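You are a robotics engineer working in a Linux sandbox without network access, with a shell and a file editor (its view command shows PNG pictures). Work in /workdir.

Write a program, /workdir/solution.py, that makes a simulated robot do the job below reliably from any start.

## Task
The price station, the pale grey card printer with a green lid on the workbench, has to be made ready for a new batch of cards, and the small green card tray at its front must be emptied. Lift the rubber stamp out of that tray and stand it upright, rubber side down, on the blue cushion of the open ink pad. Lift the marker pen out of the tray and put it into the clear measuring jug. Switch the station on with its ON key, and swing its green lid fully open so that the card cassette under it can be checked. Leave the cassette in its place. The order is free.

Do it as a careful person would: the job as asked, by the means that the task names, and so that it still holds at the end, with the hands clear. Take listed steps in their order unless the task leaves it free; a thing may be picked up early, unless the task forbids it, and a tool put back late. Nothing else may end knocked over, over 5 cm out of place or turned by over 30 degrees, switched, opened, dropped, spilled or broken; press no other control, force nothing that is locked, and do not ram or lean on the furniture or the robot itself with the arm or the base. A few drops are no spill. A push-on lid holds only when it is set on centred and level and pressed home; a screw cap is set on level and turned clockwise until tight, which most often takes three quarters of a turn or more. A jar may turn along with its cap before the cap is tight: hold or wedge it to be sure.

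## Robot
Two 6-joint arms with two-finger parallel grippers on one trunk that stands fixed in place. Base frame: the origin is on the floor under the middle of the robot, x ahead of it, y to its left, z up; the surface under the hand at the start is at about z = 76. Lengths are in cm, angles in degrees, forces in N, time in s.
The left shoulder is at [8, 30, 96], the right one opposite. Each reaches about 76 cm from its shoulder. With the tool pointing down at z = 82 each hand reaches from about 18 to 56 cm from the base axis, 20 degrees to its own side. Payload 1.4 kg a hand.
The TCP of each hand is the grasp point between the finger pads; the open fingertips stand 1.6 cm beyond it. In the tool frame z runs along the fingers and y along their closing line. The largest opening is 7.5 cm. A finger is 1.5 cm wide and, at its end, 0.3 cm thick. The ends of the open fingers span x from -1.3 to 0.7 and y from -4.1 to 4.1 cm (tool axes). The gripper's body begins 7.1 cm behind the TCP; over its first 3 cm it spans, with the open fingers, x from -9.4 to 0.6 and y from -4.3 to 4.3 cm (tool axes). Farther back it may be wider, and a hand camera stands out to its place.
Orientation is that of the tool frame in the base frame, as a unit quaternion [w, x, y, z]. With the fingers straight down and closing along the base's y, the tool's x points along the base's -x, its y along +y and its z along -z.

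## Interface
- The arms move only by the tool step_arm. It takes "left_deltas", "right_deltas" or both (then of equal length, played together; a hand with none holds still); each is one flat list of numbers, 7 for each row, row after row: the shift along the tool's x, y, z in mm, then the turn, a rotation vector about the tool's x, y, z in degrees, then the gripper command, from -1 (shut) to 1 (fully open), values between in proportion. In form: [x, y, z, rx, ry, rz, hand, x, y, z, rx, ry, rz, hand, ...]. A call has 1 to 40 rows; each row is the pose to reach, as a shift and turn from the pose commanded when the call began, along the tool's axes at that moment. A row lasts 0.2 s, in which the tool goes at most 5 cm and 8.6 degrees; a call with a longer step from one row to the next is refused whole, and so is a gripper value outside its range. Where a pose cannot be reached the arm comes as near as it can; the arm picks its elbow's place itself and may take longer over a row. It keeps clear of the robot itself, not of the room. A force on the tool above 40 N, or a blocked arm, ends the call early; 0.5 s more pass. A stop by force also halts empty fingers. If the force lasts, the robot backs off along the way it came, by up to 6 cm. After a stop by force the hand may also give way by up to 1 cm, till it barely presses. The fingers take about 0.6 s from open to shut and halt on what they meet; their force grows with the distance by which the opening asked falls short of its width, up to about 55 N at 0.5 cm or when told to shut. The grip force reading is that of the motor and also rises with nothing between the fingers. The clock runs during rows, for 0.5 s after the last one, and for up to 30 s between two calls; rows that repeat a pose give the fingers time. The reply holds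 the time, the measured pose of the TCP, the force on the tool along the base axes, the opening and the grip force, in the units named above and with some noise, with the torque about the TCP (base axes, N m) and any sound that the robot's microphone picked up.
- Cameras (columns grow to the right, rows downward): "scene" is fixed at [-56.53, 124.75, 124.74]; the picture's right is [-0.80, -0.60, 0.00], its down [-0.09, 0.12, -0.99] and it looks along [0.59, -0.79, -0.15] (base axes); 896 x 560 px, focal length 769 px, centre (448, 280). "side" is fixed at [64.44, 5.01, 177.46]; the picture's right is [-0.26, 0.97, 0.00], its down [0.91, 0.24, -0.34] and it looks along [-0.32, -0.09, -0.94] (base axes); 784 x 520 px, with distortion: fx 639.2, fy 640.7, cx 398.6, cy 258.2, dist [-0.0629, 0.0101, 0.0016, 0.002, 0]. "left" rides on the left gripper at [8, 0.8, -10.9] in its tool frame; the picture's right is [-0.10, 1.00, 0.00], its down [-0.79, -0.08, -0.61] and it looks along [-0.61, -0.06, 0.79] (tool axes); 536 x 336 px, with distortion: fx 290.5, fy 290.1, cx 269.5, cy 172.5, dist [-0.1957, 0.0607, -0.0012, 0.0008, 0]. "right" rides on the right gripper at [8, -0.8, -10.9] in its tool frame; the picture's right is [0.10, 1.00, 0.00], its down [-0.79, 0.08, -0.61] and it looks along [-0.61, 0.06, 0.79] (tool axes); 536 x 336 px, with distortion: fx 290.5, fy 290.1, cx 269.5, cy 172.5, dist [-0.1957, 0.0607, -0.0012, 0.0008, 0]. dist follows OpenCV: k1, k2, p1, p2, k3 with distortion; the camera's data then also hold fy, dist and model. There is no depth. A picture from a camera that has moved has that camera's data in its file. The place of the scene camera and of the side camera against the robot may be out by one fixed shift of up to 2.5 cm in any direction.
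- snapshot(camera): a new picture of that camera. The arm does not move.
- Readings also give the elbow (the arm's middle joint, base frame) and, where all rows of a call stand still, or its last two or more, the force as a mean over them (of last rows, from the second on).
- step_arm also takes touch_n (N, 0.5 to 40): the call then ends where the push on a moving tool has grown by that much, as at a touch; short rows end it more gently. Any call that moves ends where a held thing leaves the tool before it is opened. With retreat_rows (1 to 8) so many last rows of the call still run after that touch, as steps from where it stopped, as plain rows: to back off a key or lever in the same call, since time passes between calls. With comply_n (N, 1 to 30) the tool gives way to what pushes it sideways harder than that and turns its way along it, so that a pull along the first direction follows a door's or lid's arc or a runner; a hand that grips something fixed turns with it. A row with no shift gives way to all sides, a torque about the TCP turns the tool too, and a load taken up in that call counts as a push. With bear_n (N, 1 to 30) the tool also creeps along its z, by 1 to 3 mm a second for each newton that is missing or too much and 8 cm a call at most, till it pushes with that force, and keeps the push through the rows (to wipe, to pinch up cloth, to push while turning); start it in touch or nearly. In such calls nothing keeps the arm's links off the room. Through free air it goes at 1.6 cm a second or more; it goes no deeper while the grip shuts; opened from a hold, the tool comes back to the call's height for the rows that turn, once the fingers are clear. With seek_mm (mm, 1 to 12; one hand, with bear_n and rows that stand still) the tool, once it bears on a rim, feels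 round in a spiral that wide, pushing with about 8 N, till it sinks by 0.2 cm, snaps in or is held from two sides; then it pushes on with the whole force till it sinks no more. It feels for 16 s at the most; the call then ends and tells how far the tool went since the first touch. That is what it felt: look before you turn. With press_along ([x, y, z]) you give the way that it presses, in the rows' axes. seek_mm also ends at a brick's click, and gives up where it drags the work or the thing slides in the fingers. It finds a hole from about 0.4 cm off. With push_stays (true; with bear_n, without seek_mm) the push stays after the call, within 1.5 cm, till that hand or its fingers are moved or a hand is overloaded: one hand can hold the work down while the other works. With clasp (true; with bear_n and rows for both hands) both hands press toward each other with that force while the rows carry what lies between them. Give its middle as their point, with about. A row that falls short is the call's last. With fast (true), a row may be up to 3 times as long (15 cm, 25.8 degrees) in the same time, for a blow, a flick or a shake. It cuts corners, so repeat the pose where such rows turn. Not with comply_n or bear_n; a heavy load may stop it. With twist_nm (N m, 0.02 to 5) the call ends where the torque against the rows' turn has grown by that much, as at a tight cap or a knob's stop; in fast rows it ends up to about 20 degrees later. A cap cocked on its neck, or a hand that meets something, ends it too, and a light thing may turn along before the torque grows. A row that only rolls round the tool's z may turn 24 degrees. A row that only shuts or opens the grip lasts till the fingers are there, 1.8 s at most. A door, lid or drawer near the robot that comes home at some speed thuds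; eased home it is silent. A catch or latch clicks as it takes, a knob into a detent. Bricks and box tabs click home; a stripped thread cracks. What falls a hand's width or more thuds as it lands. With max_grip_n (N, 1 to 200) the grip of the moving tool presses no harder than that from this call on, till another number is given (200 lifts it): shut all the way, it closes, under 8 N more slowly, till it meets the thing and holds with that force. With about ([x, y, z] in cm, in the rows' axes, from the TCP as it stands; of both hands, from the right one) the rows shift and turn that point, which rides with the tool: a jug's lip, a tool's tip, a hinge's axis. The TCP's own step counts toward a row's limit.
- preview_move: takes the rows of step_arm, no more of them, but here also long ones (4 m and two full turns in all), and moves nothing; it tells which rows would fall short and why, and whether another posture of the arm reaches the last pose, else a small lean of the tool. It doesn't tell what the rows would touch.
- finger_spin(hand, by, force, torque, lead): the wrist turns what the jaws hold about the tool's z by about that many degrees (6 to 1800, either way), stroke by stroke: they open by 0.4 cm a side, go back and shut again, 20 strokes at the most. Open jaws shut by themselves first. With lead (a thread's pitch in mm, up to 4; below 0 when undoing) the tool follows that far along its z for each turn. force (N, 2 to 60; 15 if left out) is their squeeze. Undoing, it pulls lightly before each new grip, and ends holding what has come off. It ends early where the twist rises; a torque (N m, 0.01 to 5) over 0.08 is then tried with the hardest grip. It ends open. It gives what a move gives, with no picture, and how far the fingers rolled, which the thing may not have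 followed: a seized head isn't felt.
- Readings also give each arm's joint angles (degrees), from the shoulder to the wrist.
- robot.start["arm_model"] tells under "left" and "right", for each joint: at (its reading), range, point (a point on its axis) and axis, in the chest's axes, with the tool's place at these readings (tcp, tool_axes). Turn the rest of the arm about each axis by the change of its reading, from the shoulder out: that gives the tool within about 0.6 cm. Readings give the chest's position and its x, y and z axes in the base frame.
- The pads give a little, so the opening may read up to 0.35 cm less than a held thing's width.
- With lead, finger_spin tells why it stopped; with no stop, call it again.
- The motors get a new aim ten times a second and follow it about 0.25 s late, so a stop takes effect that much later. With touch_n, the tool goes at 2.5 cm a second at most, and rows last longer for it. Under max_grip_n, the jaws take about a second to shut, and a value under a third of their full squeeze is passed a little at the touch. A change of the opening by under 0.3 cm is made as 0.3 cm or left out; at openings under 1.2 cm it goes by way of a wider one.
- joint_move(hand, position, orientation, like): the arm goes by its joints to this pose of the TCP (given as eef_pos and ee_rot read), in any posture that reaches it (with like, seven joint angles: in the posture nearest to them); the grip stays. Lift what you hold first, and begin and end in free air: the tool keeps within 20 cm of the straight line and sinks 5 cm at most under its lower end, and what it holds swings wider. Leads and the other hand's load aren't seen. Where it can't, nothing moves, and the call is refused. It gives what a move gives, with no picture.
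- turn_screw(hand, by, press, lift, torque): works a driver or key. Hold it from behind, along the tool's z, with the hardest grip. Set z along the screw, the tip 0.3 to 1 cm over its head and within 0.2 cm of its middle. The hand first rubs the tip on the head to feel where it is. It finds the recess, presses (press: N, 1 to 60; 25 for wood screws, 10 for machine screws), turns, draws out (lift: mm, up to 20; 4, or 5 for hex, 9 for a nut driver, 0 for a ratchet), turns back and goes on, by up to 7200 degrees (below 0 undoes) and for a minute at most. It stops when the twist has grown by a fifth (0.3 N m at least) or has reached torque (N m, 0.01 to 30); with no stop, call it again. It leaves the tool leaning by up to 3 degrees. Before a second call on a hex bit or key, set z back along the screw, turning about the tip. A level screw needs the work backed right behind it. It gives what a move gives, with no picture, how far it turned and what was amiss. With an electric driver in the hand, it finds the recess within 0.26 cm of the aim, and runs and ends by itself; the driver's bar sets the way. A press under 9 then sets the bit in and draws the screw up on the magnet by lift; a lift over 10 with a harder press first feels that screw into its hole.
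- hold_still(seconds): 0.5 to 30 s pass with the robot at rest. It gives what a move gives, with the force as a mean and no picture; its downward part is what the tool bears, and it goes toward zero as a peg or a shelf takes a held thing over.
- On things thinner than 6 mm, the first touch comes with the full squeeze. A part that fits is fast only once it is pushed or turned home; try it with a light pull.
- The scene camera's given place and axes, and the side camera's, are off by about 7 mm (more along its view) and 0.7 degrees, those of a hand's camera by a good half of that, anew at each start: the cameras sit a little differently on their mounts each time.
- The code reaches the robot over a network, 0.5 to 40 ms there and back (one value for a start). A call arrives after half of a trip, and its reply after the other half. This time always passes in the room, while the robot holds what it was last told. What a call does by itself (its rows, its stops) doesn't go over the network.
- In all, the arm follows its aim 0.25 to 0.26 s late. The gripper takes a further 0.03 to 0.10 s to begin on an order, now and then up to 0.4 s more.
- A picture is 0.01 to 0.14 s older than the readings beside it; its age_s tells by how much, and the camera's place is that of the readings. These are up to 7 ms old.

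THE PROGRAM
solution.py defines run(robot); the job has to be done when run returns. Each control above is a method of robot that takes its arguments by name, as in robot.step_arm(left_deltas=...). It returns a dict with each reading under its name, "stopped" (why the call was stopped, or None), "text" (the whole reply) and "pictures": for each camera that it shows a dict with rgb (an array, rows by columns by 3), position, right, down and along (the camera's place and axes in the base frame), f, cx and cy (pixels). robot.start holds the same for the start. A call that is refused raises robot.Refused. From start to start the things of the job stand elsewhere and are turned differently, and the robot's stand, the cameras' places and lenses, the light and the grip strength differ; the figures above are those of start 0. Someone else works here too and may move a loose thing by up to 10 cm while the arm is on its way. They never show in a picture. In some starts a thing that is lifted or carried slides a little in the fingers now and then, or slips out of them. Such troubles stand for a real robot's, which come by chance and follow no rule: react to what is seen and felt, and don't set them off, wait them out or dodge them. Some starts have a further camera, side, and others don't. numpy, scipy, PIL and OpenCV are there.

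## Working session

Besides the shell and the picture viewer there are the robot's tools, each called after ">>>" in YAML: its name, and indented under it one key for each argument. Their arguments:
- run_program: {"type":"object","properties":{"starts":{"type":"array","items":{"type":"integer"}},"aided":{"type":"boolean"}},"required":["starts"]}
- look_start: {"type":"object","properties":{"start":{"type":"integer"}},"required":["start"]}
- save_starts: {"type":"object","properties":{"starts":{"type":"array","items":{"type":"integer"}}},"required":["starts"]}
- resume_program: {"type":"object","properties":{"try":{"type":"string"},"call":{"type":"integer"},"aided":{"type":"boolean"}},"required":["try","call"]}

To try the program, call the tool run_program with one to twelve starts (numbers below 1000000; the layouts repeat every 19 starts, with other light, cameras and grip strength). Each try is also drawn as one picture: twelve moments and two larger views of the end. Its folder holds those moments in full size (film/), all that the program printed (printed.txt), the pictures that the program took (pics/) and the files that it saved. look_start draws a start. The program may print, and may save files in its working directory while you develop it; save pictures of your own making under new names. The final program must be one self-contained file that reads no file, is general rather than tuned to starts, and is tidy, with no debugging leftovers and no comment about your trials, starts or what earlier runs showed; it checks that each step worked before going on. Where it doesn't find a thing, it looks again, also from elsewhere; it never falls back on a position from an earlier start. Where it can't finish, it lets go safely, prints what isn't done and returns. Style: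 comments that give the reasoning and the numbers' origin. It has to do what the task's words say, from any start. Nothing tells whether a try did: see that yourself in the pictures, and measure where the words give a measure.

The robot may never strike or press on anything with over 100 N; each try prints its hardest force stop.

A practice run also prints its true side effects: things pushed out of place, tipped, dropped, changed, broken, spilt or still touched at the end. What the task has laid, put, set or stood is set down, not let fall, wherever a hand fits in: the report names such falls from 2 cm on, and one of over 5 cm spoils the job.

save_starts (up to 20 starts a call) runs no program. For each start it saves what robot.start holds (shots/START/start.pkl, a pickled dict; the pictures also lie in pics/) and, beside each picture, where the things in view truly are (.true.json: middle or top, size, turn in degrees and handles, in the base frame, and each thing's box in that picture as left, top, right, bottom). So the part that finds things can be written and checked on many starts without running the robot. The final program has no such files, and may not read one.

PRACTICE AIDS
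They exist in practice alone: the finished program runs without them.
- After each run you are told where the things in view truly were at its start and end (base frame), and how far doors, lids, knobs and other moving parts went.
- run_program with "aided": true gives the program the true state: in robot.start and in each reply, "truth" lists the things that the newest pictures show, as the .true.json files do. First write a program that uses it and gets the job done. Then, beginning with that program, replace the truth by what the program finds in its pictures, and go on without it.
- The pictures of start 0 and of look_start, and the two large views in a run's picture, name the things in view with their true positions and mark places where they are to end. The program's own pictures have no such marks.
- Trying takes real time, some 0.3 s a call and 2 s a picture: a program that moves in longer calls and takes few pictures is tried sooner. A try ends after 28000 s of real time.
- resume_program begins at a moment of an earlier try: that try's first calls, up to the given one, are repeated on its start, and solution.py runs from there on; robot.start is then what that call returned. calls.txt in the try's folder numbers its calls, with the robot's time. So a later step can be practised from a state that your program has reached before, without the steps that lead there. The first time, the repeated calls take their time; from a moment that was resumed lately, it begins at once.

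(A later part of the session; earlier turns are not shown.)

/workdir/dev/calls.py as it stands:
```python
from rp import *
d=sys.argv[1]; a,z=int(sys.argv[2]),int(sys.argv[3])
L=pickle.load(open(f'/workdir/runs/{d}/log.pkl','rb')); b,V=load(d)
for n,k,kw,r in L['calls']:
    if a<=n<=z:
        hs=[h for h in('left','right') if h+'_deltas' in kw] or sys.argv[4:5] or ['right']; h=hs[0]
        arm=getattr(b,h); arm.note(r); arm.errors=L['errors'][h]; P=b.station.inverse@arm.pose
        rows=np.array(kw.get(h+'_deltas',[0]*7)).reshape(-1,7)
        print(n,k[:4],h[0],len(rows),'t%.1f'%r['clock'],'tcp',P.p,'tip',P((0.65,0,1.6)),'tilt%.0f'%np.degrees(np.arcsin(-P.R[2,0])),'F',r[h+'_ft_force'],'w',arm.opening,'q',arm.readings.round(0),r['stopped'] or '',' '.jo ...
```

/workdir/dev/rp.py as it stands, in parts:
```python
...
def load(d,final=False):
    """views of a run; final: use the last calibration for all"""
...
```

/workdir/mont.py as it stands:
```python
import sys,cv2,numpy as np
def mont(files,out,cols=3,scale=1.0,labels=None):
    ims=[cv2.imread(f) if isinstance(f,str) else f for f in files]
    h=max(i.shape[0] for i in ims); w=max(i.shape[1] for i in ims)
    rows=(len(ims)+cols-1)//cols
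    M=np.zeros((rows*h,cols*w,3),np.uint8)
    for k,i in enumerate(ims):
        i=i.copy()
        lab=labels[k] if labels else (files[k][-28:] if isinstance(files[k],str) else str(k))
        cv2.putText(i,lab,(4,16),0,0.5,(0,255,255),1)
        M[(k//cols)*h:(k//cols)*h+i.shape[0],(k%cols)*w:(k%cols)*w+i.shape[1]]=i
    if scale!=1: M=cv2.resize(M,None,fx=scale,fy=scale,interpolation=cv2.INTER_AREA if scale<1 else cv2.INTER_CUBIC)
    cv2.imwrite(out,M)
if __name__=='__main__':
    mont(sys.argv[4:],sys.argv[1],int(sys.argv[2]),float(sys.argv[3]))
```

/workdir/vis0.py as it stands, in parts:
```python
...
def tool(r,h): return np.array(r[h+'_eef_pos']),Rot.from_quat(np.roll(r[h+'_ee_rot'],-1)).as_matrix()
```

View /workdir/v/a.png

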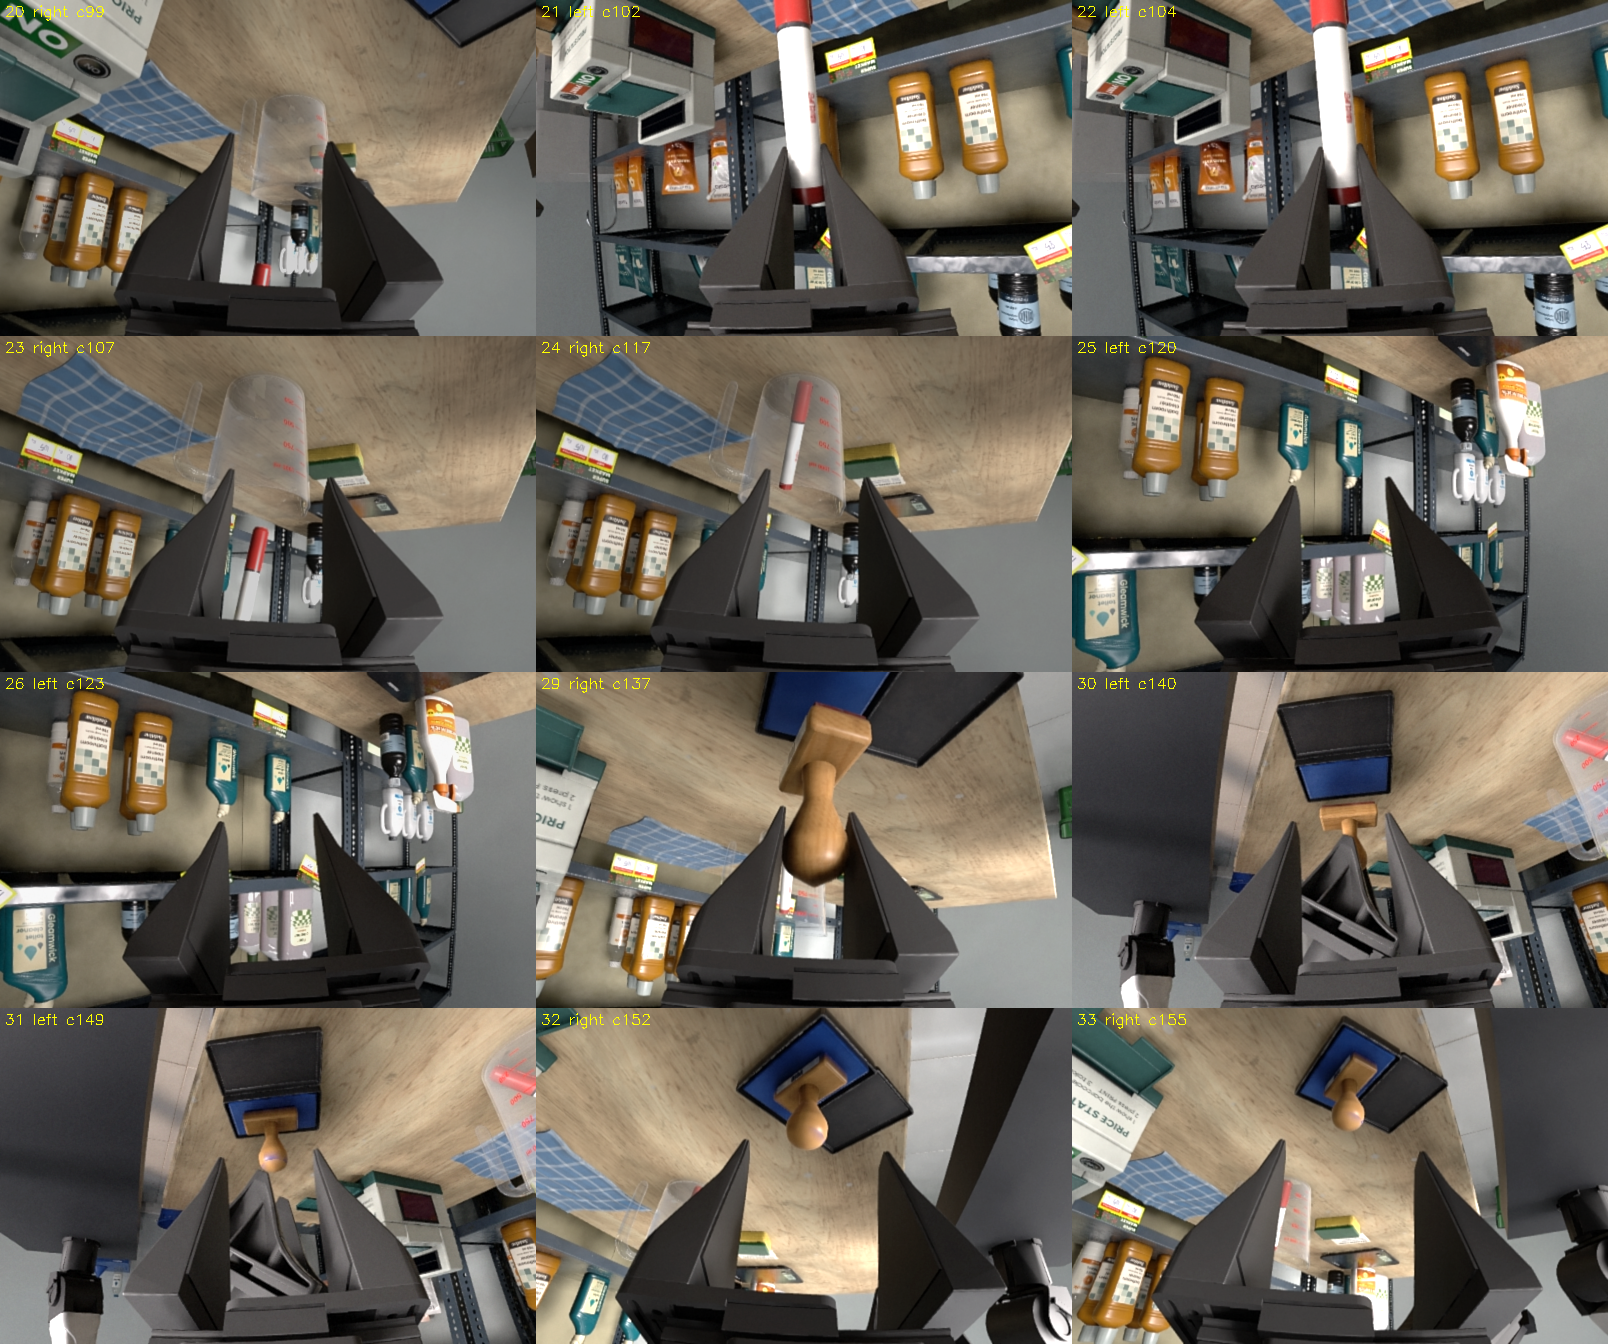

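```bash
cd /workdir/dev && python3 calls.py 009_start0 100 127 left; cat > t_look.py <<'E'
from rp import *
b,V=load('009_start0')
L=pickle.load(open('/workdir/runs/009_start0/log.pkl','rb'))
for i in (22,24,25,26):
    e=L['views'][i]; print(i,V[i].hand,V[i].tool.p,V[i].tool.R[:,2],{k:p for k,(p,R) in e['where'].items()})
E
python3 t_look.py
```

```text
100 step l 16 t153.7 tcp [-1.41 37.15 29.28] tip [-0.75 36.79 27.72] tilt48 F [3.6, -0.4, 2.1] w 1.59 q [  0.  16.  81.  38.  69. -18.]  
101 hold l 1 t154.7 tcp [-1.41 37.15 29.28] tip [-0.75 36.79 27.72] tilt48 F [4.3, -0.2, 1.4] w 1.59 q [  0.  15.  81.  38.  69. -18.]  
103 hold l 1 t155.8 tcp [-1.41 37.16 29.28] tip [-0.75 36.8  27.72] tilt48 F [4.0, -0.5, 1.1] w 1.59 q [  0.  15.  81.  38.  69. -18.]  
105 step r 6 t157.7 tcp [-14.46  22.64  20.55] tip [-14.2   22.96  18.88] tilt36 F [-3.0, -5.4, -1.0] w 4.48 q [50. 36. 65. 41. 91. -4.]  
106 hold l 1 t158.7 tcp [-1.42 37.17 29.29] tip [-0.76 36.81 27.73] tilt48 F [4.7, -0.4, 1.0] w 1.59 q [  0.  15.  81.  38.  69. -18.]  
108 step l 39 t167.2 tcp [-1.4  37.39 30.13] tip [-0.93 37.86 28.54] tilt45 F [-8.1, 4.3, -5.4] w 1.59 q [ 14.  31.  52.  68. 127.  52.]  
109 step l 2 t168.1 tcp [-1.2  37.15 29.37] tip [-0.75 37.64 27.78] tilt45 F [-7.0, 3.3, -3.7] w 1.59 q [ 15.  33.  50.  69. 128.  52.]  
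110 step l 17 t172.1 tcp [-0.72 37.55 13.95] tip [-0.57 37.75 12.24] tilt30 F [-0.8, 0.0, 1.5] w 1.59 q [ 10.  39.  72.  50. 114.  53.]  
111 step l 2 t173.0 tcp [-0.79 37.65 13.73] tip [-0.64 37.83 12.01] tilt30 F [-0.2, -0.3, 1.2] w 1.59 q [ 10.  39.  72.  50. 114.  52.]  
112 step l 5 t174.5 tcp [-0.72 37.66 12.4 ] tip [-0.58 37.84 10.69] tilt30 F [-0.4, -0.4, 1.6] w 1.59 q [ 10.  39.  75.  47. 114.  52.]  
113 step l 2 t175.6 tcp [-0.79 37.67 12.29] tip [-0.65 37.85 10.58] tilt30 F [-1.6, 0.8, 0.5] w 4.51 q [ 10.  39.  75.  47. 114.  52.]  
114 step l 4 t176.9 tcp [-0.87 37.62 13.88] tip [-0.75 37.81 12.17] tilt29 F [-3.2, 0.3, -0.6] w 4.51 q [ 10.  39.  72.  51. 114.  52.]  
115 step l 19 t181.3 tcp [-1.11 37.16 31.7 ] tip [-0.66 37.65 30.1 ] tilt45 F [2.2, -0.5, 0.7] w 4.51 q [ 15.  38.  37.  78. 127.  53.]  
116 hold l 1 t182.3 tcp [-1.11 37.17 31.69] tip [-0.66 37.66 30.09] tilt45 F [1.0, 0.3, 1.2] w 4.51 q [ 15.  38.  37.  78. 127.  53.]  
118 step l 20 t183.6 tcp [-2.54 37.73 37.15] tip [-1.88 38.19 35.62] tilt49 F [5.3, -1.3, 3.2] w 4.51 q [ 15.  29.  41.  74. 128.  49.]  left hand out of reach, approached as far as the arm can: row 3 (row 3: the arm would meet
119 hold l 1 t184.6 tcp [-2.53 37.73 37.14] tip [-1.87 38.19 35.61] tilt49 F [1.8, -0.1, 0.7] w 4.51 q [ 15.  29.  41.  74. 128.  49.]  
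121 step l 20 t185.5 tcp [-2.5  37.73 37.19] tip [-1.84 38.19 35.66] tilt49 F [6.2, -1.4, 4.0] w 4.51 q [ 15.  28.  42.  74. 128.  49.]  left hand out of reach, approached as far as the arm can: row 1 (row 1: the arm would meet
122 hold l 1 t186.5 tcp [-2.5  37.72 37.19] tip [-1.84 38.18 35.66] tilt49 F [6.1, -1.4, 4.3] w 4.51 q [ 15.  28.  42.  74. 128.  49.]  
124 step l 18 t191.0 tcp [-25.25  44.93  27.4 ] tip [-25.6   44.94  25.71] tilt10 F [3.0, -0.6, 2.7] w 4.51 q [-7. -6. 98. 76. 89. -4.]  
125 step r 2 t192.1 tcp [-14.42  22.71  20.55] tip [-14.16  23.03  18.88] tilt36 F [-2.0, -1.9, 0.2] w 6.47 q [50. 36. 65. 41. 91. -4.]  
126 step r 13 t195.3 tcp [-6.56 -2.33 13.38] tip [-6.28 -2.24 11.68] tilt32 F [1.6, 0.5, 1.7] w 6.47 q [ 22.  23. 100.  24.  95.   3.]  
127 hold l 1 t196.3 tcp [-25.26  44.94  27.39] tip [-25.61  44.95  25.7 ] tilt10 F [3.2, -0.3, 1.4] w 4.51 q [-7. -6. 98. 76. 89. -4.]  
22 left [ 53.71  24.98 105.22] [ 0.65 -0.36 -0.67] {'rubber stamp': array([ 48.62, -14.17,  78.12]), 'measuring jug': array([53.35, 25.21, 76.13]), 'ink pad': array([29.36,  5.05, 77.65])}
24 right [40.55 10.63 96.49] [ 0.38  0.45 -0.81] {'rubber stamp': array([ 48.62, -14.17,  78.12]), 'measuring jug': array([53.2 , 24.43, 76.24]), 'ink pad': array([29.36,  5.05, 77.65]), 'marker pen': array([53.14, 24.36, 83.57])}
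25 left [ 52.59  25.56 113.08] [ 0.59  0.48 -0.65] {'rubber stamp': array([ 48.62, -14.17,  78.12]), 'measuring jug': array([53.2 , 24.43, 76.24]), 'ink pad': array([29.36,  5.05, 77.65]), 'marker pen': array([53.14, 24.36, 83.57])}
26 left [ 52.62  25.55 113.12] [ 0.6   0.48 -0.65] {'rubber stamp': array([ 48.62, -14.17,  78.12]), 'measuring jug': array([53.2 , 24.43, 76.24]), 'ink pad': array([29.36,  5.05, 77.65]), 'marker pen': array([53.14, 24.36, 83.57])}
```

```bash
cd /workdir/dev && cat > t_reach.py <<'E'
import pickle,glob
for f in sorted(glob.glob('/workdir/runs/*/log.pkl')):
    L=pickle.load(open(f,'rb'))
    for n,k,kw,r in L.get('calls',[]):
        for l in r['text'].split('\n'):
            if 'reach' in l or 'would' in l: print(f.split('/')[-2],n,r['stopped'],r['left_joint angles'],r['right_joint angles'],l)
L=pickle.load(open('/workdir/runs/009_start0/log.pkl','rb'))
for n,k,kw,r in L['calls']:
    if n in (118,): print(r['text']); print([k for k in r])
print(L['start']['arm_model']['left'])
E
python3 t_reach.py
```

```text
Traceback (most recent call last):
  File "/workdir/dev/t_reach.py", line 4, in <module>
    for n,k,kw,r in L.get('calls',[]):
                    ^^^^^
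AttributeError: 'list' object has no attribute 'get'
```

```bash
cd /workdir/dev && sed -i "s/L.get('calls',\[\])/(L.get('calls',[]) if isinstance(L,dict) else [])/" t_reach.py && python3 t_reach.py
```

```text
009_start0 92 None [29.5, 41.7, 0.0, 20.7, 81.2, 129.3, 37.7] [-5.8, -4.2, 0.0, 96.8, 76.1, 90.3, -9.9] left hand out of reach, approached as far as the arm can: row 9 (row 9: joint 4 at its end (1 is at the shoulder); short by 1.0 cm and 4.0 degrees)
009_start0 118 None [14.6, 28.8, 0.0, 40.9, 74.1, 127.6, 49.3] [50.4, 36.2, 0.0, 65.1, 41.3, 90.9, -3.9] left hand out of reach, approached as far as the arm can: row 3 (row 3: the arm would meet the other arm; short by 1.0 cm and 1.0 degrees)
009_start0 121 None [14.6, 28.4, 0.0, 41.6, 73.5, 127.6, 49.3] [50.4, 36.2, 0.0, 65.1, 41.3, 90.9, -3.9] left hand out of reach, approached as far as the arm can: row 1 (row 1: the arm would meet the other arm; short by 2.2 cm and 3.0 degrees)
clock: 183.6
left_eef_pos: [53.03, 25.5, 113.29]
left_ee_rot: [0.411, -0.364, 0.829, 0.105]
left_ft_force: [5.3, -1.3, 3.2]
left_wrist_torque: [-0.05, 0.01, -0.03]
left_gripper_width: 4.51
left_finger_force: 0.1
left_joint angles: [14.6, 28.8, 0.0, 40.9, 74.1, 127.6, 49.3]
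left_elbow: [20.2, 26.31, 119.09]
left hand out of reach, approached as far as the arm can: row 3 (row 3: the arm would meet the other arm; short by 1.0 cm and 1.0 degrees)
right_eef_pos: [40.82, 11.16, 96.61]
right_ee_rot: [0.297, -0.43, 0.844, 0.119]
right_ft_force: [-2.0, -3.7, -0.5]
right_wrist_torque: [0.04, -0.01, 0.07]
right_gripper_width: 4.48
right_finger_force: 0.1
right_joint angles: [50.4, 36.2, 0.0, 65.1, 41.3, 90.9, -3.9]
right_elbow: [17.2, -16.4, 117.31]
left joints allow a turn about the tool's z of: [170.0, 0.0]
chest position: [-0.01, 0.01, 96.0]
chest axes: [[1.0, 0.0, 0.0], [0.0, 1.0, 0.0], [0.0, 0.0, 1.0]]
['stopped', 'text', 'clock', 'left_eef_pos', 'left_ee_rot', 'left_ft_force', 'left_wrist_torque', 'left_gripper_width', 'left_finger_force', 'left_joint angles', 'left_elbow', 'left hand out of reach, approached as far as the arm can', 'right_eef_pos', 'right_ee_rot', 'right_ft_force', 'right_wrist_torque', 'right_gripper_width', 'right_finger_force', 'right_joint angles', 'right_elbow', "left joints allow a turn about the tool's z of", 'chest position', 'chest axes']
{'at': [0.29, 26.6, 0.0, 93.3, 59.97, 90.38, -0.24], 'range': [[-148.0, 173.0], [-88.0, 118.0], [0.0, 0.0], [2.0, 175.0], [-88.0, 88.0], [2.0, 178.0], [-118.0, 118.0]], 'point': [[6.0, 30.0, -4.09], [8.0, 29.99, 0.0], [8.0, 29.99, 0.0], [19.82, 29.93, 23.61], [44.05, 29.8, 16.59], [48.02, 29.79, 9.2], [44.07, 29.83, 5.66]], 'axis': [[0.0, 0.0, -1.0], [0.0051, 1.0, 0.0], [0.0, 0.0, 0.0], [0.0051, 1.0, 0.0], [0.0051, 1.0, 0.0], [1.0, -0.0051, 0.0022], [-0.0022, -0.0066, 1.0]], 'slides': [False, False, False, False, False, False, False], 'tcp': [39.7, 29.96, -7.45], 'tool_axes': [[-1.0, 0.0093, -0.0022], [0.0093, 0.9999, 0.0066], [0.0022, 0.0066, -1.0]]}
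```

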